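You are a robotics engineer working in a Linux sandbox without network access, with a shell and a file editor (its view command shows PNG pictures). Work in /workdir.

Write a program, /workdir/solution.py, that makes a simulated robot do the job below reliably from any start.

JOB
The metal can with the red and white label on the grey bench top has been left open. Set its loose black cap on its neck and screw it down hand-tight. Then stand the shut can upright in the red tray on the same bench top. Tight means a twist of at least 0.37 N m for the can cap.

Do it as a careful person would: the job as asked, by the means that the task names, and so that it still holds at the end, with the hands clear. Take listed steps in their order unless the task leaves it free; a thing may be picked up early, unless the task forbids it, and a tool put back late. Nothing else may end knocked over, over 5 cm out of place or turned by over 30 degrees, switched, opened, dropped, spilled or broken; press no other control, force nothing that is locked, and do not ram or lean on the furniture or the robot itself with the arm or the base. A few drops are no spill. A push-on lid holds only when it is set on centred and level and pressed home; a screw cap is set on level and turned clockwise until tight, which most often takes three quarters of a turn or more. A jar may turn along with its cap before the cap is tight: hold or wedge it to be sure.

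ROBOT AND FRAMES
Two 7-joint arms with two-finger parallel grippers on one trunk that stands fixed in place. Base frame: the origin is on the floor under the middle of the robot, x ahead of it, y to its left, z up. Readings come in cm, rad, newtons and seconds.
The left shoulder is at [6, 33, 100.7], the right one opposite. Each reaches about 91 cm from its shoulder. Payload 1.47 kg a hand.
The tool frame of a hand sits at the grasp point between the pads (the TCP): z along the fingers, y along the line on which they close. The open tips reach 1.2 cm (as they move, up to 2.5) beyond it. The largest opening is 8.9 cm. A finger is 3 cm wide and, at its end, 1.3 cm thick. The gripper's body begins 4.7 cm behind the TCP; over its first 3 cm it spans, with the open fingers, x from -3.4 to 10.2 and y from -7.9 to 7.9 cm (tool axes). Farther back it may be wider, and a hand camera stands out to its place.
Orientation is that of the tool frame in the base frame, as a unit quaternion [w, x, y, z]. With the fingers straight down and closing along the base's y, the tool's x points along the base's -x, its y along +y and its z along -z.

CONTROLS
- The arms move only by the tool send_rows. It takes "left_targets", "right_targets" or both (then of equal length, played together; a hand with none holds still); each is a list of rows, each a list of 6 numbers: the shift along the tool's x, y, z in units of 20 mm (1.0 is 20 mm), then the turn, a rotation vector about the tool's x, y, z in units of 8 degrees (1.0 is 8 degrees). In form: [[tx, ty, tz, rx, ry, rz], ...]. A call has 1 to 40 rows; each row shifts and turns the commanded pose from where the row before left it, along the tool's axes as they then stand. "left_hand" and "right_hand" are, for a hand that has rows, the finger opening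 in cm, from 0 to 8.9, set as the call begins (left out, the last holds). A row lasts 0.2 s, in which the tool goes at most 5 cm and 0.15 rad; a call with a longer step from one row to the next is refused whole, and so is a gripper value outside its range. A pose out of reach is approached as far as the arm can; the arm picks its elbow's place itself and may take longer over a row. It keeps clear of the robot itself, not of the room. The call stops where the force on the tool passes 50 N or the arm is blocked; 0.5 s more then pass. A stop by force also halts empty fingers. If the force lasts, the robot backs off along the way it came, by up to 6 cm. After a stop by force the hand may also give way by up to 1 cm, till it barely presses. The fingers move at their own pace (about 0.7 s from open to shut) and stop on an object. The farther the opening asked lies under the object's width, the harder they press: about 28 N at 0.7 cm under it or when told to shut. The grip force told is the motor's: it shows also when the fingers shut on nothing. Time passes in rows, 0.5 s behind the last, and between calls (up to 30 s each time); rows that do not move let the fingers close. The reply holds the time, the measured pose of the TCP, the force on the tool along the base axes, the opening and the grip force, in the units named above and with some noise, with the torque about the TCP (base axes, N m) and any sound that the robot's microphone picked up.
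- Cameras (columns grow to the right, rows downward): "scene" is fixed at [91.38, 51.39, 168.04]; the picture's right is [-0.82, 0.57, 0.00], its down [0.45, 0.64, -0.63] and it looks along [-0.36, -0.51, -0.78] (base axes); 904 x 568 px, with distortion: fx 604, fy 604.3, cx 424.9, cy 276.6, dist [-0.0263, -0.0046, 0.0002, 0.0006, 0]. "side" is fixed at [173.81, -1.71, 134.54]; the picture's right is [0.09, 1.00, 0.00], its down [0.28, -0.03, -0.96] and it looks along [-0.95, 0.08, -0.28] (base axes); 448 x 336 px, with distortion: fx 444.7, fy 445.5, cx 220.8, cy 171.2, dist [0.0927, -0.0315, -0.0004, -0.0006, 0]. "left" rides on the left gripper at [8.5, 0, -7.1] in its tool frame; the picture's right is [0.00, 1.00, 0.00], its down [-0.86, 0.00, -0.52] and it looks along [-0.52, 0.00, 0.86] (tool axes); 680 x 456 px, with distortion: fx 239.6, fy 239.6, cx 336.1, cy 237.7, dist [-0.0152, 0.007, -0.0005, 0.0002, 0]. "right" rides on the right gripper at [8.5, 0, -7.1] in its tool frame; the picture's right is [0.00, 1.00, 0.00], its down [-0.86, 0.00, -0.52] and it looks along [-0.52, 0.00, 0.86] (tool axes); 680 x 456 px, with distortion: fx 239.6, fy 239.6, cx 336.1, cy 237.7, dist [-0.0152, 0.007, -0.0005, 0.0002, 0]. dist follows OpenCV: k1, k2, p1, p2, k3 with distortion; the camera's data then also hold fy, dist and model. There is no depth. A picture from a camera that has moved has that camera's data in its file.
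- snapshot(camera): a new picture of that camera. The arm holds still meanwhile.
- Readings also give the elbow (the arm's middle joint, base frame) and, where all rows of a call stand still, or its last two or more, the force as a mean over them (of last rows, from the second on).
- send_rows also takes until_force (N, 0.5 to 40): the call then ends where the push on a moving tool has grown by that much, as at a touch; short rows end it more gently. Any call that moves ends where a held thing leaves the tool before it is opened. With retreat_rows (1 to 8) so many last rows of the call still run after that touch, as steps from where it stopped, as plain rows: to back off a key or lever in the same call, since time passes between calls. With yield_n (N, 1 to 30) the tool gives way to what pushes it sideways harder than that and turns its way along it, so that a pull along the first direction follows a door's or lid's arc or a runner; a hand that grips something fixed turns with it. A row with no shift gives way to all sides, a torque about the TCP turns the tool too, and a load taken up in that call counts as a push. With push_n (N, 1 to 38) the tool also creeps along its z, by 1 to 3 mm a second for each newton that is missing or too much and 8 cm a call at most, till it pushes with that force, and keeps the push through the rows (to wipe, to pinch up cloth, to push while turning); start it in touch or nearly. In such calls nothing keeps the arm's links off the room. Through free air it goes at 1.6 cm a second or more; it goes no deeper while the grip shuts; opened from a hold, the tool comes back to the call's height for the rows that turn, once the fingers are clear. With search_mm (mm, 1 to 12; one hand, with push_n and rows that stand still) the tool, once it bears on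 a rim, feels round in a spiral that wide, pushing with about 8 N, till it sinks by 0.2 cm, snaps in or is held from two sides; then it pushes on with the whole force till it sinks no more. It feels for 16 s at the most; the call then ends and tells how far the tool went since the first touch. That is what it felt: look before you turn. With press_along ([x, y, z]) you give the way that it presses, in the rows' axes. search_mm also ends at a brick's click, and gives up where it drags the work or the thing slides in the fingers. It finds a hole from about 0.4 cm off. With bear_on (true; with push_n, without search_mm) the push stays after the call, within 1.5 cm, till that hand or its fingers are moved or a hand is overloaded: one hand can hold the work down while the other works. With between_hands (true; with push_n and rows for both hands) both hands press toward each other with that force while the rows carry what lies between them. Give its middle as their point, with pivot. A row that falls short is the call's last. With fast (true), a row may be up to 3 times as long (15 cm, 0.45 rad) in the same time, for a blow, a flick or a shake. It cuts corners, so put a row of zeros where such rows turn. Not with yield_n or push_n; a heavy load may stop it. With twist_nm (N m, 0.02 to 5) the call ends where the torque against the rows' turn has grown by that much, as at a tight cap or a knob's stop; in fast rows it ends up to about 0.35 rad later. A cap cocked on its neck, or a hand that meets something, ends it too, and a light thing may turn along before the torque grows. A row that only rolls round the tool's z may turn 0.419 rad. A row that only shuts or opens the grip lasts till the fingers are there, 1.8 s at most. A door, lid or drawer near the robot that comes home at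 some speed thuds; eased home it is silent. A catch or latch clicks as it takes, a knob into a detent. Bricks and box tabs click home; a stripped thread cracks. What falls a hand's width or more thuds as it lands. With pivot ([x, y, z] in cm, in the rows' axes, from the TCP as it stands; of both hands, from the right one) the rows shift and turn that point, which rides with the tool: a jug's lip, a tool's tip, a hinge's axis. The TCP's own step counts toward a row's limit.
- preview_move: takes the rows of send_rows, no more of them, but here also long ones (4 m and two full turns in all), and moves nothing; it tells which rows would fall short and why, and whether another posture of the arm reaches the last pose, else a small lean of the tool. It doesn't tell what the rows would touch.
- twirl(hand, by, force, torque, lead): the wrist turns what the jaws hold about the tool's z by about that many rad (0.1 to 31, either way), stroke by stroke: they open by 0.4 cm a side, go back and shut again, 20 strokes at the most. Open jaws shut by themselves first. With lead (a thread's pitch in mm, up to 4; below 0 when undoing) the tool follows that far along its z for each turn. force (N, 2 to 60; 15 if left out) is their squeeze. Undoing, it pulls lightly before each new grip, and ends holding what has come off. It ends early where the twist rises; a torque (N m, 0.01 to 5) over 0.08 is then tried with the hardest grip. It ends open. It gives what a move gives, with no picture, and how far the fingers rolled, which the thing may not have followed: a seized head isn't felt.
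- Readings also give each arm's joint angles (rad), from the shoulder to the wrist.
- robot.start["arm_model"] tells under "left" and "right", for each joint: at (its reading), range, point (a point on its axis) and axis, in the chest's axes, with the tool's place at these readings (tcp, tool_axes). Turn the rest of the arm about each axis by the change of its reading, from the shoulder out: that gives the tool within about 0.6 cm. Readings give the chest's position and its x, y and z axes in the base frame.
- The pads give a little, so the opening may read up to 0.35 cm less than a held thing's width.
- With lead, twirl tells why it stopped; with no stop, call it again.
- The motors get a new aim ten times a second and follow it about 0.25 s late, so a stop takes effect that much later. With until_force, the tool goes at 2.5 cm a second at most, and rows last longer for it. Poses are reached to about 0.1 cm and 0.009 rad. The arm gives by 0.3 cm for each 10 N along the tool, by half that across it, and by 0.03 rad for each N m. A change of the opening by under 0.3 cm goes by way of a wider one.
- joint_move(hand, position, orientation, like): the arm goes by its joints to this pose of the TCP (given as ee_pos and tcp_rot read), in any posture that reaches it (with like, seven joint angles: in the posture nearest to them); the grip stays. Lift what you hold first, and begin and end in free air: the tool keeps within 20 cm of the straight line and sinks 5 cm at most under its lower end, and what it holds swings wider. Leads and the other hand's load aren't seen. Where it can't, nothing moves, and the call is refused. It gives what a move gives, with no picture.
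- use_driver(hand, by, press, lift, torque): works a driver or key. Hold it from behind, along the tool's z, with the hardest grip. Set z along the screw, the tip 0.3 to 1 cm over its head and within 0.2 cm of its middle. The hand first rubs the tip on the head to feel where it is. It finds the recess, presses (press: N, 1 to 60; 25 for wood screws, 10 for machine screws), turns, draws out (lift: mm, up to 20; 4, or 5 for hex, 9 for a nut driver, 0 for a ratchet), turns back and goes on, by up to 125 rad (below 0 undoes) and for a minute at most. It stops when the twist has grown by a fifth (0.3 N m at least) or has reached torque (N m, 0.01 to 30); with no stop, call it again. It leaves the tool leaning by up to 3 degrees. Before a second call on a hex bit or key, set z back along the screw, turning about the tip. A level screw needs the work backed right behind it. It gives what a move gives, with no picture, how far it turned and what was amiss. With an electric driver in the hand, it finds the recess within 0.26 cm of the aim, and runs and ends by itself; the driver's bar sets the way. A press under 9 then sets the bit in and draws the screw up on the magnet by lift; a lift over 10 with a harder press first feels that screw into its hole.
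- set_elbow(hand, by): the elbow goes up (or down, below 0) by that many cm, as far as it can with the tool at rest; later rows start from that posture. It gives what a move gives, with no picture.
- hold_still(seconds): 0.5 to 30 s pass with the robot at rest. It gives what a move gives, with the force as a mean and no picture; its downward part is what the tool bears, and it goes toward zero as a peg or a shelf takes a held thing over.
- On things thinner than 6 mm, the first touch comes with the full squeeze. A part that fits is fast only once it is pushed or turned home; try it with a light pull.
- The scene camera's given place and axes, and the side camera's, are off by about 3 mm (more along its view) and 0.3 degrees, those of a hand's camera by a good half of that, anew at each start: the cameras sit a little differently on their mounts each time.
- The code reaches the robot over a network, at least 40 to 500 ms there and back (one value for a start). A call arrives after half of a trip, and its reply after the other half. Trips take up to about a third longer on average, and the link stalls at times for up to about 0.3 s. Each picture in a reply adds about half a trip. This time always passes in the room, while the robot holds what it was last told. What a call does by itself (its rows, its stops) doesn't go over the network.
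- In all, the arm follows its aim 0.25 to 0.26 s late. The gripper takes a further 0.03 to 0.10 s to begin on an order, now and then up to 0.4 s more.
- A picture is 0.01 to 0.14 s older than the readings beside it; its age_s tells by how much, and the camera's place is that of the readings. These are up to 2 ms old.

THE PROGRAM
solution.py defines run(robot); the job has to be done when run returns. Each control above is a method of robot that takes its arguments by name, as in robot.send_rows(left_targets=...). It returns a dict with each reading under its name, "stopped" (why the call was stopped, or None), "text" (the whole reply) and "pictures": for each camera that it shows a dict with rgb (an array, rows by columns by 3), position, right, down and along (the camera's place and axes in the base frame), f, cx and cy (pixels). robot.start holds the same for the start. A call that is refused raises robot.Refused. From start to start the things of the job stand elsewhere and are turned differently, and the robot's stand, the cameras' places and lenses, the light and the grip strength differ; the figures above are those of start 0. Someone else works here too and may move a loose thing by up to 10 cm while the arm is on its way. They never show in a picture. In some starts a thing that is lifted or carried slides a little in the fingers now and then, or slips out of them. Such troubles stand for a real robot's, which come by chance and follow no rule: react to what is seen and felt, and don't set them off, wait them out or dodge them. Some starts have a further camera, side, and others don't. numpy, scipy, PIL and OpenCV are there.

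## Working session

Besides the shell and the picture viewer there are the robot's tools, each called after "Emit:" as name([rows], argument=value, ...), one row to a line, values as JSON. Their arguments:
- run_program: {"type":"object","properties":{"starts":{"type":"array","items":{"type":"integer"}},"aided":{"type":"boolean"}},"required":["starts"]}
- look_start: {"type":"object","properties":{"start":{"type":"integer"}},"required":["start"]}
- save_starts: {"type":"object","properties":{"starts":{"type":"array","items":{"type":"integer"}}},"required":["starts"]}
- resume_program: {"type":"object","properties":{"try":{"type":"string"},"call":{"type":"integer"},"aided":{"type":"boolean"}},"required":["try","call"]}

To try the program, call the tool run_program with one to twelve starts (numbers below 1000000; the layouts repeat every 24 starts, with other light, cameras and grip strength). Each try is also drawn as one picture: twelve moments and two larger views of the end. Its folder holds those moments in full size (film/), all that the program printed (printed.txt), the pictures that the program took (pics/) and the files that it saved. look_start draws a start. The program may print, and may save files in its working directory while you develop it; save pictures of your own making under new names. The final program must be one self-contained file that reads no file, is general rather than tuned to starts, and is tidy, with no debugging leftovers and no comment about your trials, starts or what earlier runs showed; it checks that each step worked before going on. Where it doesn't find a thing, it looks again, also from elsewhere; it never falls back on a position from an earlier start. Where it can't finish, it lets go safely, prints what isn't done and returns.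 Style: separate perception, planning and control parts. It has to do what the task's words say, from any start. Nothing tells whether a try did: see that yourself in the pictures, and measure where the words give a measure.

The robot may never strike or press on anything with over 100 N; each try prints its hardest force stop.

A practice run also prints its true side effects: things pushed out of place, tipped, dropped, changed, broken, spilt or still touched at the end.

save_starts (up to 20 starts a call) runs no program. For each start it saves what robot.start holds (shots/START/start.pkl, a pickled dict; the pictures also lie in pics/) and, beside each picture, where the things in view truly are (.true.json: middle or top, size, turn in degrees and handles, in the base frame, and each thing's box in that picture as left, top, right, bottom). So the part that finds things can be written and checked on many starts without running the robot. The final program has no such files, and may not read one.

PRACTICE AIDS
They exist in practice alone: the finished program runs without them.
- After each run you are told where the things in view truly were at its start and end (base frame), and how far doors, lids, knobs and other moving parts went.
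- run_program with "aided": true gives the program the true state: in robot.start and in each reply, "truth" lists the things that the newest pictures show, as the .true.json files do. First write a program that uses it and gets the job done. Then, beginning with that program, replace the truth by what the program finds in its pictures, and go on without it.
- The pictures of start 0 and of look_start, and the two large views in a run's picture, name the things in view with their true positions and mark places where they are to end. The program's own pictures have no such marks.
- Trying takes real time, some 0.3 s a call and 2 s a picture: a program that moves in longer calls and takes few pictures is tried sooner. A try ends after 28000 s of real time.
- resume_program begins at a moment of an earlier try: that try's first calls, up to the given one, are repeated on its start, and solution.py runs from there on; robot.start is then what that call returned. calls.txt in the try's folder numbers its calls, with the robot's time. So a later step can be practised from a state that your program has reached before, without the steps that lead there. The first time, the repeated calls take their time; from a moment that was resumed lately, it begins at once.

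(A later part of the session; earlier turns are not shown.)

Emit:
run_program(starts=[440,441,442,443,444,445,446,447,448,449,450,451])

```text
start 440: the program ran to its end; ended at 275 s after 139 calls; force stops 0; side effects: none; picture: runs/049_start440/film.png
truly, at the start (base frame, cm): empty cement can middle [79.3, -1.1, 88.4], turned 147.0 degrees; red parts tray middle [73.3, 27.8, 84.2], turned 116.0 degrees
truly, at the end (base frame, cm): empty cement can middle [74.0, 27.5, 88.8], turned 146.0 degrees; red parts tray middle [73.3, 27.8, 84.2], turned 116.0 degrees; can cap middle [74.0, 27.5, 96.8], turned 7.0 degrees
truly, parts that move: left out button slides from 0 (shut) to 4 (open) mm: -0 at the start, -0 to -0 on the way, -0 at the end; enabling button slides from 0 (shut) to 4 (open) mm: -0 at the start, -0 to -0 on the way, -0 at the end; mode switch turns from 0 (shut) to 60 (open) degrees: 0 at the start, 0 to 0 on the way, 0 at the end
The cap is tightened to 0.62 N m.
Done: the can is shut tight and stands in the tray.

start 441: the program ran to its end; ended at 291 s after 146 calls; force stops 0; side effects: none; picture: runs/049_start441/film.png
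truly, at the start (base frame, cm): empty cement can middle [82.6, -13.9, 88.4], turned 92.0 degrees; red parts tray middle [73.5, 30.3, 84.2], turned -21.0 degrees
truly, at the end (base frame, cm): empty cement can middle [73.7, 30.6, 88.8], turned 91.0 degrees; red parts tray middle [73.5, 30.3, 84.2], turned -21.0 degrees; can cap middle [73.7, 30.6, 96.8], turned 4.0 degrees
truly, parts that move: left out button slides from 0 (shut) to 4 (open) mm: -0 at the start, -0 to -0 on the way, -0 at the end; enabling button slides from 0 (shut) to 4 (open) mm: -0 at the start, -0 to -0 on the way, -0 at the end; mode switch turns from 0 (shut) to 60 (open) degrees: 0 at the start, 0 to 0 on the way, 0 at the end
The cap is tightened to 0.66 N m.
Done: the can is shut tight and stands in the tray.

start 442: the program ran to its end; ended at 330 s after 171 calls; force stops 0; side effects: none; picture: runs/049_start442/film.png
truly, at the start (base frame, cm): empty cement can middle [73.4, -10.2, 88.4], turned -84.0 degrees; red parts tray middle [70.0, 6.5, 84.2], turned 8.0 degrees
truly, at the end (base frame, cm): empty cement can middle [70.2, 6.4, 88.8], turned -80.0 degrees; red parts tray middle [70.0, 6.5, 84.2], turned 8.0 degrees; can cap middle [70.2, 6.4, 96.8], turned 9.0 degrees
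truly, parts that move: left out button slides from 0 (shut) to 4 (open) mm: -0 at the start, -0 to -0 on the way, -0 at the end; left in button slides from 0 (shut) to 4 (open) mm: -0 at the start, -0 to -0 on the way, -0 at the end; right out button slides from 0 (shut) to 4 (open) mm: -0 at the start, -0 to -0 on the way, -0 at the end; right in button slides from 0 (shut) to 4 (open) mm: -0 at the start, -0 to -0 on the way, -0 at the end
The cap is tightened to 0.69 N m.
Done: the can is shut tight and stands in the tray.

start 443: the program ran to its end; ended at 312 s after 148 calls; force stops 0; side effects: none; picture: runs/049_start443/film.png
truly, at the start (base frame, cm): empty cement can middle [70.3, -10.2, 88.4], turned 180.0 degrees; red parts tray middle [70.4, 23.0, 84.2], turned 70.0 degrees
truly, at the end (base frame, cm): empty cement can middle [70.5, 23.1, 88.8], turned 170.0 degrees; red parts tray middle [70.4, 23.0, 84.2], turned 70.0 degrees; can cap middle [70.5, 23.1, 96.8], turned -1.0 degrees
truly, parts that move: left out button slides from 0 (shut) to 4 (open) mm: -0 at the start, -0 to -0 on the way, -0 at the end; enabling button slides from 0 (shut) to 4 (open) mm: -0 at the start, -0 to -0 on the way, -0 at the end; mode switch turns from 0 (shut) to 60 (open) degrees: 0 at the start, 0 to 0 on the way, 0 at the end
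The cap is tightened to 0.61 N m.
Done: the can is shut tight and stands in the tray.

start 444: the program ran to its end; ended at 299 s after 144 calls; force stops 0; side effects: none; picture: runs/049_start444/film.png
truly, at the start (base frame, cm): empty cement can middle [83.6, -0.6, 88.4], turned 136.0 degrees; red parts tray middle [71.0, 47.4, 84.2], turned -54.0 degrees
truly, at the end (base frame, cm): empty cement can middle [71.2, 47.3, 88.8], turned 140.0 degrees; red parts tray middle [71.0, 47.4, 84.2], turned -54.0 degrees; can cap middle [71.2, 47.3, 96.8], turned 8.0 degrees
truly, parts that move: left out button slides from 0 (shut) to 4 (open) mm: -0 at the start, -0 to -0 on the way, -0 at the end; enabling button slides from 0 (shut) to 4 (open) mm: -0 at the start, -0 to -0 on the way, -0 at the end; mode switch turns from 0 (shut) to 60 (open) degrees: 0 at the start, 0 to 0 on the way, 0 at the end
The cap is tightened to 0.70 N m.
Done: the can is shut tight and stands in the tray.

start 445: the program ran to its end; ended at 297 s after 148 calls; force stops 0; side effects: none; picture: runs/049_start445/film.png
truly, at the start (base frame, cm): empty cement can middle [66.8, 3.0, 88.4], turned 38.0 degrees; red parts tray middle [72.8, 29.7, 84.2], turned 80.0 degrees
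truly, at the end (base frame, cm): empty cement can middle [72.6, 29.7, 88.8], turned 46.0 degrees; red parts tray middle [72.8, 29.7, 84.2], turned 80.0 degrees; can cap middle [72.6, 29.7, 96.8], turned 10.0 degrees
truly, parts that move: left out button slides from 0 (shut) to 4 (open) mm: -0 at the start, -0 to -0 on the way, -0 at the end; enabling button slides from 0 (shut) to 4 (open) mm: -0 at the start, -0 to -0 on the way, -0 at the end; mode switch turns from 0 (shut) to 60 (open) degrees: 0 at the start, 0 to 0 on the way, 0 at the end
The cap is tightened to 0.66 N m.
Done: the can is shut tight and stands in the tray.

start 446: the program ran to its end; ended at 286 s after 146 calls; force stops 0; side effects: none; picture: runs/049_start446/film.png
truly, at the start (base frame, cm): empty cement can middle [79.8, 9.1, 88.4], turned 151.0 degrees; red parts tray middle [67.0, 30.9, 84.2], turned -78.0 degrees
truly, at the end (base frame, cm): empty cement can middle [66.7, 30.8, 88.8], turned 141.0 degrees; red parts tray middle [67.0, 30.9, 84.2], turned -78.0 degrees; can cap middle [66.7, 30.8, 96.8], turned -4.0 degrees
truly, parts that move: left out button slides from 0 (shut) to 4 (open) mm: -0 at the start, -0 to -0 on the way, -0 at the end; enabling button slides from 0 (shut) to 4 (open) mm: -0 at the start, -0 to -0 on the way, -0 at the end; mode switch turns from 0 (shut) to 60 (open) degrees: 0 at the start, 0 to 0 on the way, 0 at the end
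The cap is tightened to 0.68 N m.
Done: the can is shut tight and stands in the tray.

start 447: the program ran to its end; ended at 334 s after 178 calls; force stops 0; side effects: none; picture: runs/049_start447/film.png
truly, at the start (base frame, cm): empty cement can middle [81.8, -9.2, 88.4], turned 41.0 degrees; red parts tray middle [71.6, 40.3, 84.2], turned 15.0 degrees
truly, at the end (base frame, cm): empty cement can middle [71.5, 40.1, 88.8], turned 28.0 degrees; red parts tray middle [71.6, 40.3, 84.2], turned 15.0 degrees; can cap middle [71.5, 40.1, 96.8], turned 1.0 degrees
truly, parts that move: left out button slides from 0 (shut) to 4 (open) mm: -0 at the start, -0 to -0 on the way, -0 at the end; enabling button slides from 0 (shut) to 4 (open) mm: -0 at the start, -0 to -0 on the way, -0 at the end; mode switch turns from 0 (shut) to 60 (open) degrees: 0 at the start, 0 to 0 on the way, 0 at the end
The cap is tightened to 0.65 N m.
Setback: what the left hand held has slipped
Done: the can is shut tight and stands in the tray.

start 448: the program ran to its end; ended at 300 s after 139 calls; force stops 0; side effects: none; picture: runs/049_start448/film.png
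truly, at the start (base frame, cm): empty cement can middle [76.7, -3.3, 88.4], turned 129.0 degrees; red parts tray middle [74.3, 34.0, 84.2], turned 67.0 degrees
truly, at the end (base frame, cm): empty cement can middle [74.2, 34.0, 88.8], turned 138.0 degrees; red parts tray middle [74.3, 34.0, 84.2], turned 67.0 degrees; can cap middle [74.2, 34.0, 96.8], turned 13.0 degrees
truly, parts that move: left out button slides from 0 (shut) to 4 (open) mm: -0 at the start, -0 to -0 on the way, -0 at the end; enabling button slides from 0 (shut) to 4 (open) mm: -0 at the start, -0 to -0 on the way, -0 at the end; mode switch turns from 0 (shut) to 60 (open) degrees: 0 at the start, 0 to 0 on the way, 0 at the end
The cap is tightened to 0.69 N m.
Done: the can is shut tight and stands in the tray.

start 449: the program ran to its end; ended at 304 s after 140 calls; force stops 0; side effects: none; picture: runs/049_start449/film.png
truly, at the start (base frame, cm): empty cement can middle [78.4, -8.7, 88.4], turned -73.0 degrees; red parts tray middle [72.4, 19.6, 84.2], turned -90.0 degrees
truly, at the end (base frame, cm): empty cement can middle [72.2, 19.6, 88.8], turned -65.0 degrees; red parts tray middle [72.4, 19.6, 84.2], turned -90.0 degrees; can cap middle [72.2, 19.6, 96.8], turned 15.0 degrees
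truly, parts that move: left out button slides from 0 (shut) to 4 (open) mm: -0 at the start, -0 to -0 on the way, -0 at the end; enabling button slides from 0 (shut) to 4 (open) mm: -0 at the start, -0 to -0 on the way, -0 at the end
The cap is tightened to 0.63 N m.
Done: the can is shut tight and stands in the tray.

start 450: the program ran to its end; ended at 268 s after 139 calls; force stops 0; side effects: none; picture: runs/049_start450/film.png
truly, at the start (base frame, cm): empty cement can middle [77.5, -6.4, 88.4], turned -7.0 degrees; red parts tray middle [70.8, 30.5, 84.2], turned 23.0 degrees
truly, at the end (base frame, cm): empty cement can middle [70.9, 30.5, 88.8], turned -10.0 degrees; red parts tray middle [70.8, 30.5, 84.2], turned 23.0 degrees; can cap middle [70.9, 30.5, 96.8], turned 5.0 degrees
truly, parts that move: left out button slides from 0 (shut) to 4 (open) mm: -0 at the start, -0 to -0 on the way, -0 at the end; enabling button slides from 0 (shut) to 4 (open) mm: -0 at the start, -0 to -0 on the way, -0 at the end; mode switch turns from 0 (shut) to 60 (open) degrees: 0 at the start, 0 to 0 on the way, 0 at the end
The cap is tightened to 0.62 N m.
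Done: the can is shut tight and stands in the tray.

start 451: the program ran to its end; ended at 321 s after 163 calls; force stops 0; side effects: none; picture: runs/049_start451/film.png
truly, at the start (base frame, cm): empty cement can middle [73.2, -9.8, 88.4], turned -109.0 degrees; red parts tray middle [74.0, 10.7, 84.2], turned -151.0 degrees
truly, at the end (base frame, cm): empty cement can middle [73.8, 10.8, 88.8], turned -79.0 degrees; red parts tray middle [74.0, 10.8, 84.2], turned -151.0 degrees; can cap middle [73.8, 10.8, 96.8], turned 32.0 degrees
truly, parts that move: left out button slides from 0 (shut) to 4 (open) mm: -0 at the start, -0 to -0 on the way, -0 at the end
The cap is tightened to 0.64 N m.
Setback: what the left hand held has slipped
Done: the can is shut tight and stands in the tray.
```

View /workdir/runs/049_start447/film.png

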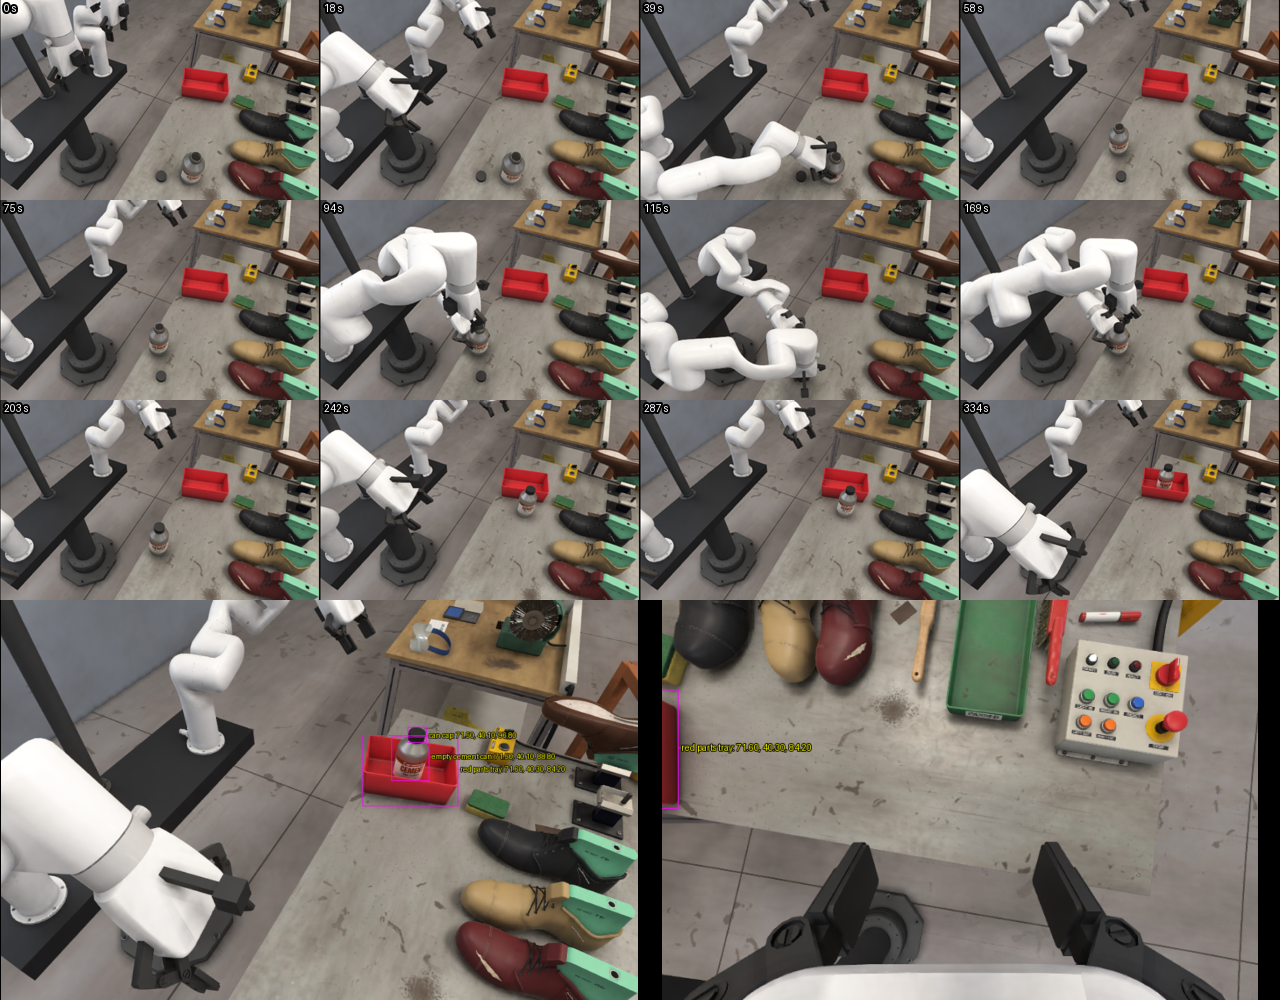

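View /workdir/runs/049_start451/film.png

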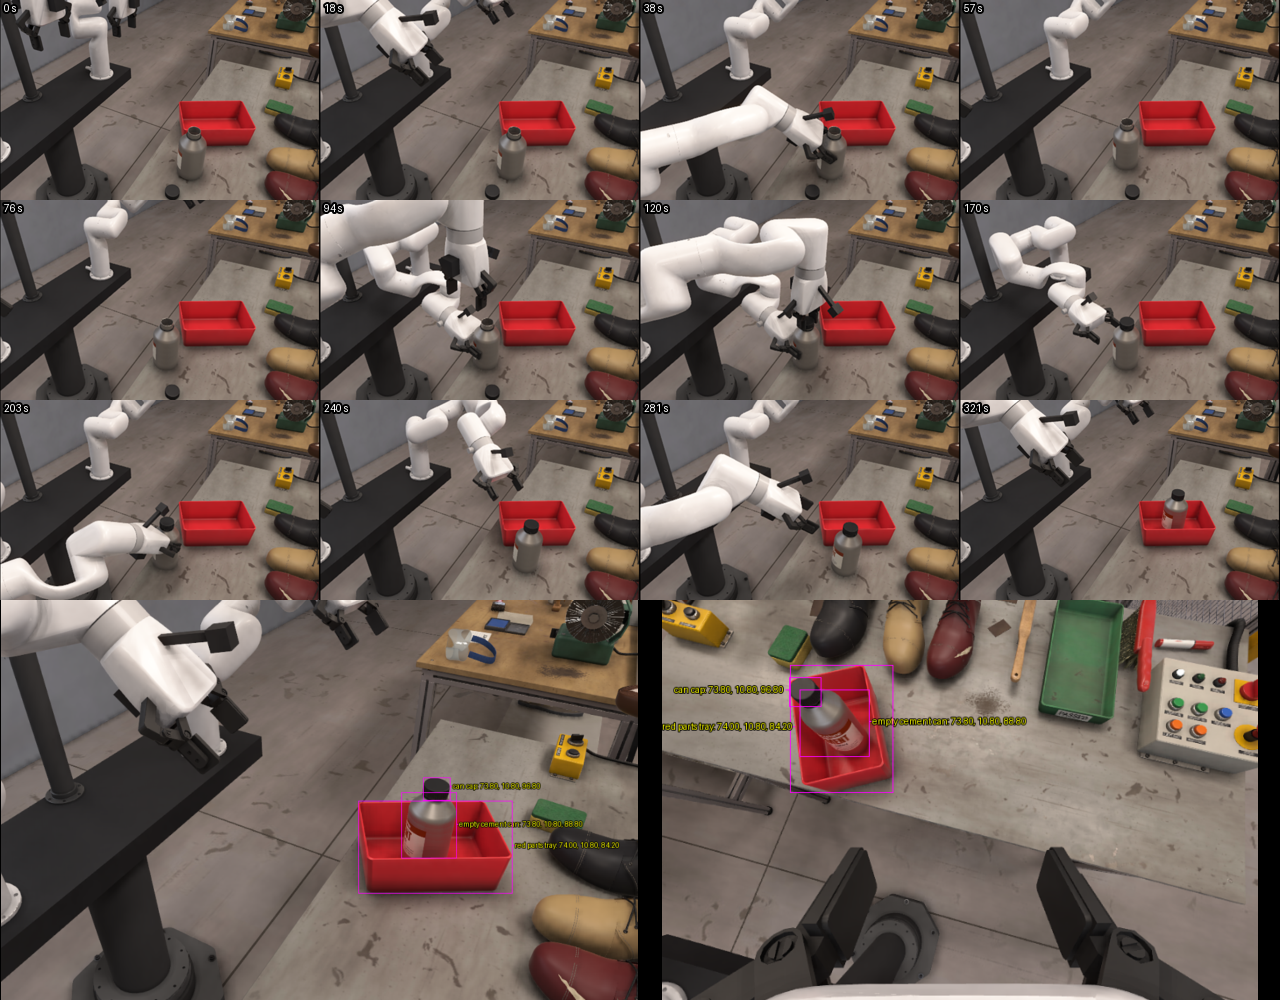

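```bash
cd /workdir; cmp solution.py dev/final_v3.py && echo same; cut -c1-160 runs/049_start447/calls.txt | sed -n 118,150p; echo; cut -c1-160 runs/049_start451/calls.txt | sed -n 105,140p
```

```text
same
118 239.1 s set_elbow
119 241.6 s send_rows
120 244.0 s send_rows
121 244.0 s snapshot
122 244.2 s snapshot
123 248.7 s send_rows
124 249.5 s send_rows
125 251.2 s send_rows
126 251.3 s preview_move
127 252.4 s send_rows
128 252.5 s snapshot
129 253.8 s send_rows
130 253.8 s snapshot
131 254.9 s send_rows
132 258.2 s send_rows
133 259.0 s send_rows
134 260.7 s send_rows
135 262.7 s send_rows
136 264.1 s joint_move
137 265.6 s set_elbow
138 267.5 s send_rows
139 269.4 s send_rows
140 270.1 s send_rows
141 273.9 s send_rows
142 275.9 s joint_move
143 277.3 s set_elbow
144 279.8 s send_rows
145 282.2 s send_rows
146 282.2 s snapshot
147 282.4 s snapshot
148 287.2 s send_rows
149 289.6 s send_rows
150 289.6 s preview_move

105 219.2 s joint_move
106 220.7 s set_elbow
107 222.3 s joint_move
108 223.8 s set_elbow
109 226.6 s send_rows
110 229.8 s send_rows
111 230.0 s snapshot
112 230.2 s snapshot
113 235.3 s send_rows
114 238.1 s send_rows
115 238.3 s preview_move
116 240.3 s send_rows
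117 240.4 s snapshot
118 242.0 s send_rows
119 242.1 s snapshot
120 243.4 s send_rows
121 246.9 s send_rows
122 248.6 s send_rows
123 250.2 s send_rows
124 250.4 s snapshot
125 251.5 s send_rows
126 253.0 s joint_move
127 254.5 s set_elbow
128 256.4 s send_rows
129 258.3 s send_rows
130 259.1 s send_rows
131 263.6 s send_rows
132 265.1 s joint_move
133 266.5 s set_elbow
134 269.3 s send_rows
135 272.0 s send_rows
136 272.1 s snapshot
137 272.4 s snapshot
138 277.3 s send_rows
139 279.1 s send_rows
140 279.3 s preview_move
```

Emit:
run_program(starts=[452,453,454,455,456,457,458,459,460,461,462,463])

```text
start 452: the program ran to its end; ended at 814 s after 365 calls; force stops 0; side effects: stock/cap on the floor; picture: runs/050_start452/film.png
truly, at the start (base frame, cm): empty cement can middle [80.6, 3.9, 88.4], turned -59.0 degrees; red parts tray middle [67.6, 31.8, 84.2], turned -152.0 degrees; can cap middle [67.0, -25.0, 80.8], turned -90.0 degrees
truly, at the end (base frame, cm): empty cement can middle [62.2, 2.5, 88.4], turned -62.0 degrees; red parts tray middle [67.6, 31.8, 84.2], turned -152.0 degrees
truly, parts that move: left out button slides from 0 (shut) to 4 (open) mm: -0 at the start, -0 to -0 on the way, -0 at the end; enabling button slides from 0 (shut) to 4 (open) mm: -0 at the start, -0 to -0 on the way, -0 at the end; mode switch turns from 0 (shut) to 60 (open) degrees: 0 at the start, 0 to 0 on the way, 0 at the end
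Setback: what the right hand held has slipped
Setback: what the right hand held has slipped
Setback: what the right hand held has slipped
Setback: could not find the can, its cap or the tray
Setback: could not find the can, its cap or the tray
Setback: could not find the can, its cap or the tray
Not done: the cap is not screwed tight and the can is not in the tray.

start 453: the program ran to its end; ended at 473 s after 228 calls; force stops 0; side effects: none; picture: runs/050_start453/film.png
truly, at the start (base frame, cm): empty cement can middle [83.6, -5.4, 88.4], turned 32.0 degrees; red parts tray middle [70.7, 18.8, 84.2], turned 69.0 degrees
truly, at the end (base frame, cm): empty cement can middle [70.7, 18.7, 88.8], turned 24.0 degrees; red parts tray middle [70.7, 18.8, 84.2], turned 69.0 degrees; can cap middle [70.7, 18.7, 96.8], turned 1.0 degrees
truly, parts that move: left out button slides from 0 (shut) to 4 (open) mm: -0 at the start, -0 to -0 on the way, -0 at the end
The cap is tightened to 0.62 N m.
Setback: what the right hand held has slipped
Setback: what the right hand held has slipped
Done: the can is shut tight and stands in the tray.

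start 454: the program ran to its end; ended at 598 s after 303 calls; force stops 0; side effects: none; picture: runs/050_start454/film.png
truly, at the start (base frame, cm): empty cement can middle [78.1, -7.9, 88.4], turned -88.0 degrees; red parts tray middle [80.8, 11.0, 84.2], turned -102.0 degrees
truly, at the end (base frame, cm): empty cement can middle [81.0, 11.0, 88.8], turned -75.0 degrees; red parts tray middle [80.8, 11.0, 84.2], turned -102.0 degrees; can cap middle [81.0, 11.0, 96.8], turned -91.0 degrees
truly, parts that move: left out button slides from 0 (shut) to 4 (open) mm: -0 at the start, -0 to -0 on the way, -0 at the end; right out button slides from 0 (shut) to 4 (open) mm: -0 at the start, -0 to -0 on the way, -0 at the end; left in button slides from 0 (shut) to 4 (open) mm: -0 at the start, -0 to -0 on the way, -0 at the end; right in button slides from 0 (shut) to 4 (open) mm: -0 at the start, -0 to -0 on the way, -0 at the end; reset button slides from 0 (shut) to 4 (open) mm: -0 at the start, -0 to -0 on the way, -0 at the end; stop mushroom slides from 0 (shut) to 6 (open) mm: 0 at the start, 0 to 0 on the way, 0 at the end
Setback: what the right hand held has slipped
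The cap is tightened to 0.64 N m.
Done: the can is shut tight and stands in the tray.

start 455: the program ran to its end; ended at 260 s after 115 calls; force stops 0; side effects: none; picture: runs/050_start455/film.png
truly, at the start (base frame, cm): empty cement can middle [79.0, -12.1, 88.4], turned -49.0 degrees; red parts tray middle [70.9, 8.2, 84.2], turned -2.0 degrees
truly, at the end (base frame, cm): empty cement can middle [70.7, 8.2, 88.8], turned -45.0 degrees; red parts tray middle [70.9, 8.2, 84.2], turned -2.0 degrees; can cap middle [70.7, 8.2, 96.8], turned 11.0 degrees
truly, parts that move: left out button slides from 0 (shut) to 4 (open) mm: -0 at the start, -0 to -0 on the way, -0 at the end
The cap is tightened to 0.63 N m.
Done: the can is shut tight and stands in the tray.

start 456: the program ran to its end; ended at 311 s after 149 calls; force stops 0; side effects: none; picture: runs/050_start456/film.png
truly, at the start (base frame, cm): empty cement can middle [78.3, -5.5, 88.4], turned -178.0 degrees; red parts tray middle [73.1, 27.4, 84.2], turned 119.0 degrees
truly, at the end (base frame, cm): empty cement can middle [73.1, 27.5, 88.8], turned -177.0 degrees; red parts tray middle [73.1, 27.4, 84.2], turned 119.0 degrees; can cap middle [73.1, 27.5, 96.8], turned 7.0 degrees
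truly, parts that move: left out button slides from 0 (shut) to 4 (open) mm: -0 at the start, -0 to -0 on the way, -0 at the end; enabling button slides from 0 (shut) to 4 (open) mm: -0 at the start, -0 to -0 on the way, -0 at the end; mode switch turns from 0 (shut) to 60 (open) degrees: 0 at the start, 0 to 0 on the way, 0 at the end
The cap is tightened to 0.67 N m.
The left hand could not go to rest: it found no way there; nothing moved
Done: the can is shut tight and stands in the tray.

start 457: the program ran to its end; ended at 349 s after 189 calls; force stops 0; side effects: none; picture: runs/050_start457/film.png
truly, at the start (base frame, cm): empty cement can middle [58.4, -11.5, 88.4], turned -2.0 degrees; red parts tray middle [65.3, 37.9, 84.2], turned -22.0 degrees; can cap middle [67.0, -25.0, 80.8], turned -90.0 degrees
truly, at the end (base frame, cm): empty cement can middle [65.2, 38.2, 88.8], turned 3.0 degrees; red parts tray middle [65.3, 37.9, 84.2], turned -22.0 degrees; can cap middle [65.2, 38.2, 96.8], turned 10.0 degrees
truly, parts that move: left out button slides from 0 (shut) to 4 (open) mm: -0 at the start, -0 to -0 on the way, -0 at the end; enabling button slides from 0 (shut) to 4 (open) mm: -0 at the start, -0 to -0 on the way, -0 at the end; mode switch turns from 0 (shut) to 60 (open) degrees: 0 at the start, 0 to 0 on the way, 0 at the end
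Setback: what the right hand held has slipped
The cap is tightened to 0.62 N m.
Setback: what the left hand held has slipped
Done: the can is shut tight and stands in the tray.

start 458: the program ran to its end; ended at 323 s after 146 calls; force stops 0; side effects: none; picture: runs/050_start458/film.png
truly, at the start (base frame, cm): empty cement can middle [75.6, -1.4, 88.4], turned -69.0 degrees; red parts tray middle [71.0, 28.3, 84.2], turned -109.0 degrees
truly, at the end (base frame, cm): empty cement can middle [71.2, 28.2, 88.8], turned -70.0 degrees; red parts tray middle [71.0, 28.3, 84.2], turned -109.0 degrees; can cap middle [71.2, 28.2, 96.8], turned 7.0 degrees
truly, parts that move: left out button slides from 0 (shut) to 4 (open) mm: -0 at the start, -0 to -0 on the way, -0 at the end; enabling button slides from 0 (shut) to 4 (open) mm: -0 at the start, -0 to -0 on the way, -0 at the end; mode switch turns from 0 (shut) to 60 (open) degrees: 0 at the start, 0 to 0 on the way, 0 at the end
The cap is tightened to 0.65 N m.
Done: the can is shut tight and stands in the tray.

start 459: the program ran to its end; ended at 315 s after 143 calls; force stops 0; side effects: none; picture: runs/050_start459/film.png
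truly, at the start (base frame, cm): empty cement can middle [77.1, 9.1, 88.4], turned -177.0 degrees; red parts tray middle [67.7, 29.2, 84.2], turned -89.0 degrees
truly, at the end (base frame, cm): empty cement can middle [67.5, 29.3, 88.8], turned -178.0 degrees; red parts tray middle [67.7, 29.2, 84.2], turned -89.0 degrees; can cap middle [67.5, 29.3, 96.8], turned 7.0 degrees
truly, parts that move: left out button slides from 0 (shut) to 4 (open) mm: -0 at the start, -0 to -0 on the way, -0 at the end; enabling button slides from 0 (shut) to 4 (open) mm: -0 at the start, -0 to -0 on the way, -0 at the end
The cap is tightened to 0.62 N m.
Done: the can is shut tight and stands in the tray.

start 460: the program ran to its end; ended at 292 s after 147 calls; force stops 0; side effects: none; picture: runs/050_start460/film.png
truly, at the start (base frame, cm): empty cement can middle [88.1, -1.5, 88.4], turned -7.0 degrees; red parts tray middle [70.9, 22.6, 84.2], turned -43.0 degrees
truly, at the end (base frame, cm): empty cement can middle [71.1, 22.4, 88.8], turned -11.0 degrees; red parts tray middle [70.9, 22.6, 84.2], turned -43.0 degrees; can cap middle [71.1, 22.4, 96.8], turned 6.0 degrees
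truly, parts that move: left out button slides from 0 (shut) to 4 (open) mm: -0 at the start, -0 to -0 on the way, -0 at the end
The cap is tightened to 0.64 N m.
Done: the can is shut tight and stands in the tray.

start 461: the program ran to its end; ended at 361 s after 189 calls; force stops 0; side effects: none; picture: runs/050_start461/film.png
truly, at the start (base frame, cm): empty cement can middle [71.9, 2.2, 88.4], turned 33.0 degrees; red parts tray middle [72.0, 37.5, 84.2], turned 77.0 degrees
truly, at the end (base frame, cm): empty cement can middle [71.8, 37.6, 88.8], turned 30.0 degrees; red parts tray middle [72.0, 37.5, 84.2], turned 77.0 degrees; can cap middle [71.8, 37.6, 96.8], turned -1.0 degrees
truly, parts that move: left out button slides from 0 (shut) to 4 (open) mm: -0 at the start, -0 to -0 on the way, -0 at the end; enabling button slides from 0 (shut) to 4 (open) mm: -0 at the start, -0 to -0 on the way, -0 at the end; mode switch turns from 0 (shut) to 60 (open) degrees: 0 at the start, 0 to 0 on the way, 0 at the end
The cap is tightened to 0.66 N m.
Setback: what the left hand held has slipped
Setback: what the left hand held has slipped
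Done: the can is shut tight and stands in the tray.

start 462: the program ran to its end; ended at 275 s after 151 calls; force stops 0; side effects: none; picture: runs/050_start462/film.png
truly, at the start (base frame, cm): empty cement can middle [81.4, -7.7, 88.4], turned 77.0 degrees; red parts tray middle [66.1, 33.0, 84.2], turned 35.0 degrees
truly, at the end (base frame, cm): empty cement can middle [65.9, 33.3, 88.8], turned 79.0 degrees; red parts tray middle [66.1, 33.0, 84.2], turned 35.0 degrees; can cap middle [65.9, 33.3, 96.8], turned 5.0 degrees
truly, parts that move: left out button slides from 0 (shut) to 4 (open) mm: -0 at the start, -0 to -0 on the way, -0 at the end; enabling button slides from 0 (shut) to 4 (open) mm: -0 at the start, -0 to -0 on the way, -0 at the end; mode switch turns from 0 (shut) to 60 (open) degrees: 0 at the start, 0 to 0 on the way, 0 at the end
The cap is tightened to 0.68 N m.
Done: the can is shut tight and stands in the tray.

start 463: the program ran to its end; ended at 297 s after 148 calls; force stops 0; side effects: none; picture: runs/050_start463/film.png
truly, at the start (base frame, cm): empty cement can middle [73.7, -5.6, 88.4], turned -4.0 degrees; red parts tray middle [71.4, 38.2, 84.2], turned -15.0 degrees
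truly, at the end (base frame, cm): empty cement can middle [71.4, 38.1, 88.8], turned -9.0 degrees; red parts tray middle [71.4, 38.2, 84.2], turned -15.0 degrees; can cap middle [71.4, 38.1, 96.8], turned 4.0 degrees
truly, parts that move: left out button slides from 0 (shut) to 4 (open) mm: -0 at the start, -0 to -0 on the way, -0 at the end; enabling button slides from 0 (shut) to 4 (open) mm: -0 at the start, -0 to -0 on the way, -0 at the end; mode switch turns from 0 (shut) to 60 (open) degrees: 0 at the start, 0 to 0 on the way, 0 at the end
The cap is tightened to 0.61 N m.
Done: the can is shut tight and stands in the tray.
```

View /workdir/runs/050_start452/film.png

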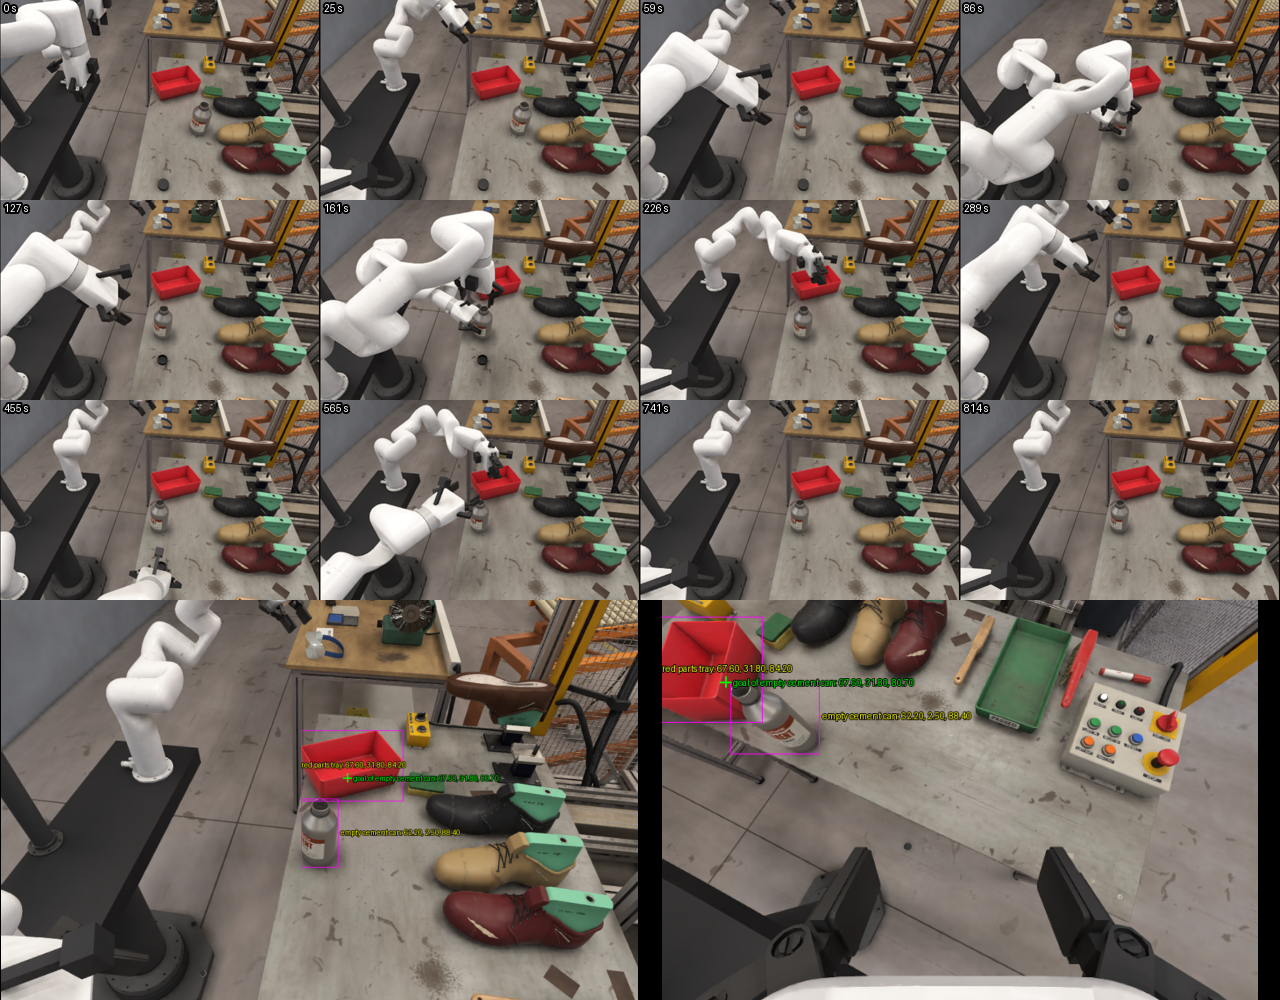

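View /workdir/runs/050_start456/film.png

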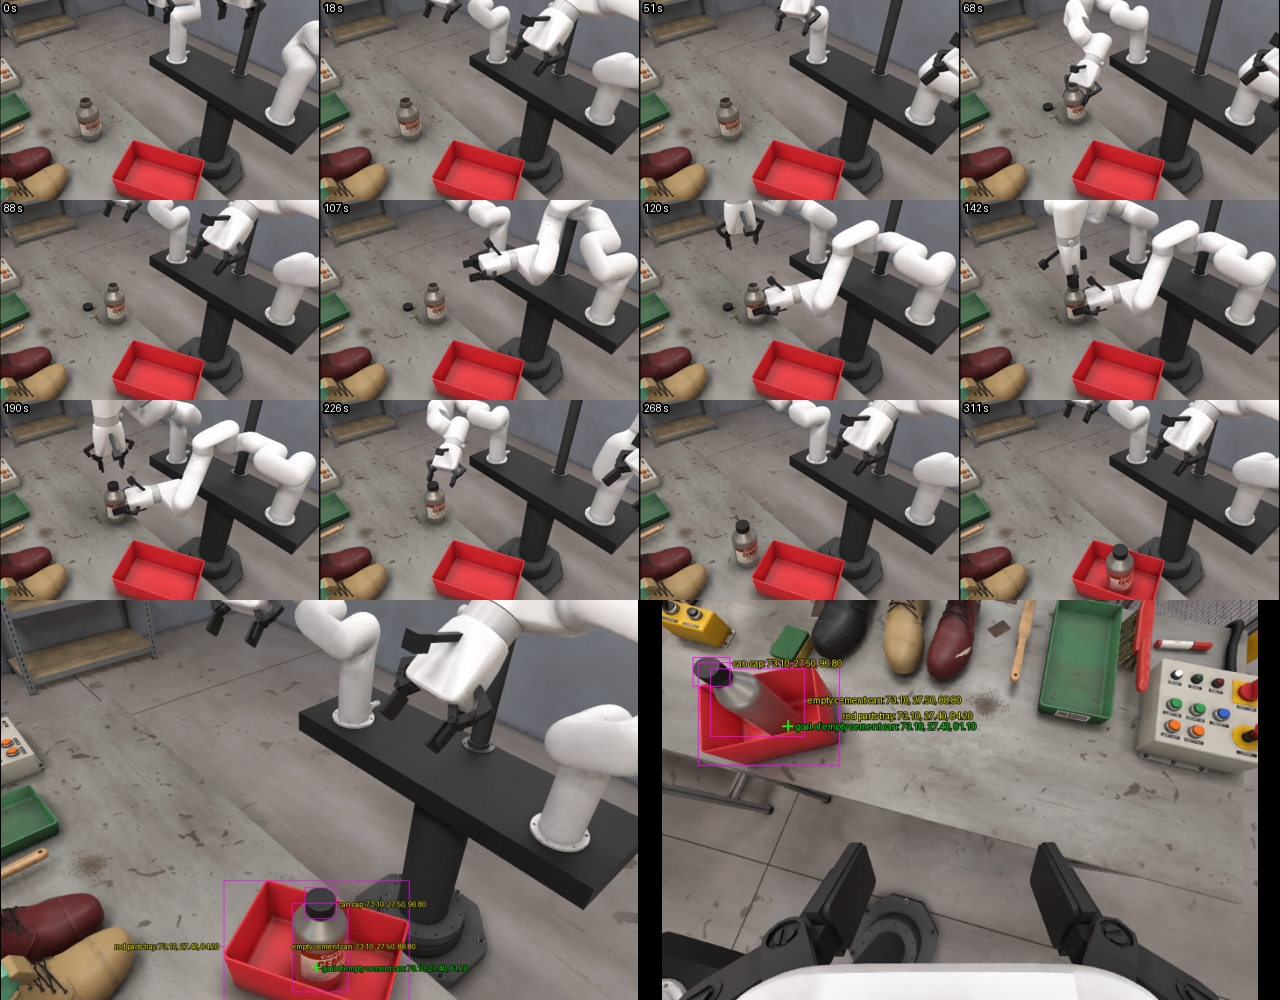

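```bash
cd /workdir/runs/050_start452; ls; ls pics | grep png | tr '\n' ' '; echo; awk '{printf "%s:%s:%s ", $1,$2,$4} END {print ""}' calls.txt | sed 's/send_rows/r/g; s/joint_move/J/g; s/set_elbow/e/g; s/snapshot/S/g; s/preview_move/p/g' | fold -w 200; ls ../../dev
```

```text
calls.txt
film
film.png
pics
printed.txt
solution.py
000_left.png 000_right.png 000_scene.png 000_side.png 009_right.png 010_left.png 017_left.png 020_left.png 042_right.png 043_left.png 049_left.png 052_left.png 061_right.png 063_right.png 066_right.png 072_right.png 092_right.png 093_left.png 097_right.png 098_left.png 104_left.png 106_left.png 117_right.png 119_right.png 122_right.png 127_right.png 182_right.png 183_left.png 186_right.png 187_left.png 191_right.png 192_left.png 195_right.png 196_left.png 214_right.png 215_left.png 221_left.png 223_left.png 241_right.png 242_left.png 245_right.png 246_left.png 252_right.png 254_right.png 273_right.png 274_left.png 277_right.png 278_left.png 284_left.png 286_left.png 293_right.png 295_right.png 297_right.png 303_right.png 353_right.png 354_left.png 357_right.png 358_left.png 361_right.png 362_left.png 366_right.png 367_left.png 375_right.png 376_left.png 379_right.png 380_left.png 383_right.png 384_left.png 388_right.png 389_left.png 397_right.png 398_left.png 401_right.png 402_left.png 405_right.png 406_left.png 409_right.png 410_left.png 
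1:4.9:J 2:6.2:e 3:10.7:J 4:12.2:e 5:14.7:r 6:17.1:r 7:17.1:S 8:17.3:S 9:24.8:r 10:27.7:r 11:27.8:p 12:29.7:r 13:29.8:S 14:31.2:r 15:31.2:S 16:32.4:r 17:35.7:r 18:37.3:r 19:38.2:r 20:41.4:r 21:42.4:r 2
2:43.7:r 23:45.3:J 24:46.7:e 25:48.4:r 26:49.6:r 27:53.6:r 28:55.0:J 29:56.4:e 30:59.0:r 31:61.3:r 32:61.4:S 33:61.5:S 34:66.6:r 35:69.8:J 36:69.9:p 37:71.2:r 38:71.3:S 39:73.1:r 40:73.2:S 41:74.3:r 4
2:77.6:r 43:79.2:r 44:83.4:r 45:83.5:p 46:85.6:r 47:85.7:S 48:88.7:r 49:88.7:S 50:91.1:r 51:91.2:S 52:93.9:r 53:95.3:r 54:96.0:r 55:97.8:r 56:97.9:S 57:100.2:r 58:102.0:r 59:103.7:r 60:104.5:r 61:107.
3:r 62:108.7:J 63:110.1:e 64:111.5:r 65:113.2:r 66:115.0:r 67:119.0:r 68:122.6:J 69:124.0:e 70:127.3:r 71:129.7:r 72:129.8:S 73:129.9:S 74:134.7:r 75:136.6:r 76:136.7:S 77:136.8:S 78:143.6:r 79:147.0:
J 80:147.1:p 81:148.4:r 82:148.5:S 83:150.3:r 84:150.4:S 85:151.5:r 86:152.2:r 87:155.6:r 88:157.2:r 89:160.6:r 90:160.7:p 91:162.2:r 92:162.9:r 93:163.0:S 94:167.6:r 95:167.7:S 96:170.0:r 97:170.0:S 
98:172.7:r 99:174.3:r 100:175.0:r 101:176.6:r 102:176.6:S 103:180.3:r 104:181.9:r 105:184.2:r 106:185.3:r 107:186.3:r 108:187.0:r 109:191.3:r 110:192.7:J 111:194.1:e 112:195.5:r 113:197.3:r 114:199.0:
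r 115:202.8:r 116:208.5:J 117:209.9:e 118:210.7:r 119:214.4:r 120:214.5:p 121:215.7:r 122:219.4:r 123:221.0:r 124:222.3:r 125:226.2:J 126:229.0:J 127:229.0:p 128:230.2:r 129:232.7:r 130:234.3:r 131:23
5.7:r 132:237.6:r 133:240.0:J 134:241.4:e 135:242.2:r 136:248.6:r 137:248.7:p 138:252.1:r 139:253.8:r 140:255.6:r 141:257.3:r 142:261.0:r 143:265.6:J 144:267.0:e 145:268.4:J 146:269.9:e 147:272.4:r 14
8:275.6:r 149:275.6:S 150:275.7:S 151:279.3:r 152:282.0:r 153:282.1:S 154:282.2:S 155:289.3:r 156:291.3:r 157:291.4:S 158:291.5:S 159:300.8:r 160:303.6:r 161:303.6:S 162:303.8:S 163:337.9:r 164:341.4:
r 165:341.5:p 166:343.2:r 167:349.0:r 168:350.8:r 169:352.5:r 170:354.1:r 171:358.1:r 172:359.5:J 173:360.9:e 174:362.4:J 175:363.8:e 176:367.1:r 177:369.5:r 178:369.5:S 179:369.6:S 180:381.8:r 181:38
3.8:r 182:383.8:p 183:385.0:r 184:385.0:S 185:386.4:r 186:386.4:S 187:387.5:r 188:390.8:r 189:392.4:r 190:393.2:r 191:394.3:r 192:396.0:r 193:397.3:r 194:398.8:J 195:400.1:e 196:401.9:r 197:403.3:r 19
8:407.0:r 199:408.3:J 200:409.7:e 201:413.1:r 202:415.5:r 203:415.5:S 204:415.7:S 205:419.0:r 206:421.0:r 207:421.0:S 208:421.2:S 209:431.3:r 210:434.4:r 211:434.4:p 212:435.8:r 213:435.9:S 214:439.1:
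r 215:439.2:S 216:441.9:r 217:443.3:r 218:444.1:r 219:445.9:r 220:447.0:r 221:450.1:r 222:451.6:r 223:453.0:r 224:454.8:r 225:456.5:r 226:459.3:r 227:460.5:J 228:461.9:e 229:463.3:J 230:464.8:e 231:46
7.3:r 232:469.7:r 233:469.7:S 234:469.9:S 235:473.5:r 236:475.4:r 237:475.5:S 238:475.6:S 239:481.1:r 240:485.0:J 241:485.0:p 242:486.4:r 243:486.4:S 244:488.2:r 245:488.3:S 246:489.1:r 247:492.5:r 24
8:494.1:r 249:497.8:r 250:497.9:p 251:499.2:r 252:499.3:S 253:502.0:r 254:502.1:S 255:504.4:r 256:504.4:S 257:507.1:r 258:508.7:r 259:509.5:r 260:511.2:r 261:511.3:S 262:514.5:r 263:516.2:r 264:517.7:
r 265:518.7:r 266:519.5:r 267:520.4:r 268:524.7:r 269:526.0:J 270:527.4:e 271:528.8:r 272:530.5:r 273:532.3:r 274:536.6:r 275:542.2:J 276:543.5:e 277:544.3:r 278:548.0:r 279:548.0:p 280:549.2:r 281:55
2.9:r 282:554.5:r 283:555.9:r 284:559.6:J 285:565.2:J 286:565.3:p 287:567.2:r 288:570.6:r 289:572.4:r 290:574.8:r 291:577.0:r 292:579.3:J 293:580.7:e 294:581.5:r 295:583.8:r 296:583.9:p 297:587.6:r 29
8:589.2:r 299:591.0:r 300:592.5:r 301:596.5:r 302:601.0:J 303:602.4:e 304:603.9:J 305:605.3:e 306:608.7:r 307:611.0:r 308:611.1:S 309:611.2:S 310:616.0:r 311:618.0:r 312:618.0:S 313:618.1:S 314:623.6:
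r 315:625.4:r 316:625.5:S 317:625.6:S 318:633.1:r 319:636.0:r 320:636.1:S 321:636.2:S 322:666.6:J 323:667.9:e 324:670.7:J 325:672.1:e 326:674.6:r 327:677.0:r 328:677.0:S 329:677.2:S 330:680.9:r 331:68
2.9:r 332:682.9:S 333:683.1:S 334:689.3:r 335:691.3:r 336:691.3:S 337:691.5:S 338:700.3:r 339:703.8:r 340:703.9:S 341:704.0:S 342:735.7:J 343:737.0:e 344:739.8:J 345:741.2:e 346:744.5:r 347:747.1:r 34
8:747.1:S 349:747.3:S 350:750.7:r 351:753.4:r 352:753.5:S 353:753.6:S 354:760.6:r 355:763.1:r 356:763.1:S 357:763.3:S 358:773.2:r 359:776.1:r 360:776.2:S 361:776.3:S 362:808.0:J 363:809.3:e 364:812.9:
J 365:814.3:e 
base.py
brief.sh
build.sh
debug.py
dl.py
ds.py
exp1.py
exp10.py
exp11.py
exp12.py
exp13.py
exp14.py
exp15.py
exp16.py
exp17.py
exp18.py
exp19.py
exp2.py
exp20.py
exp21.py
exp22.py
exp23.py
exp24.py
exp25.py
exp3.py
exp4.py
exp5.py
exp6.py
exp7.py
exp8.py
exp9.py
final_v1.py
final_v2.py
final_v3.py
fing.py
jumps.py
kin.py
layouts.pkl
load.py
mkways.py
p0_head.py
p1_see.py
p2_find.py
p2_find.v1
p2_find.v2
p2_find.v3
p2_find.v6
p3_plan.py
p3_plan.v1
p3_plan.v2
p3_plan.v3
p3_plan.v6
p3_plan.v7
p4_control.py
p4_control.v2
p4_control.v3
p4_control.v4
p4_control.v5
p4_control.v6
prof.py
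reach.py
sheet.py
slides.py
slips.py
t1.py
t_cal.py
t_close.py
t_close2.py
t_find.py
t_find2.py
t_h.py
t_held.py
t_held2.py
t_held3.py
t_ho.py
t_in.py
t_k.py
t_kin.py
t_kin2.py
t_kin3.py
t_plan.py
t_rand.py
t_rand2.py
t_rim.py
t_rim2.py
t_side.py
t_side2.py
t_side3.py
t_side4.py
t_survey.py
t_survey2.py
t_tm.py
t_tray.py
t_tray2.py
t_up.py
t_up2.py
t_up3.py
t_v.py
t_wp.py
unused.py
v1.py
v10.py
v11.py
v2.py
v3.py
v4.py
v5.py
v6.py
v7.py
v8.py
v9.py
ways.pkl
```

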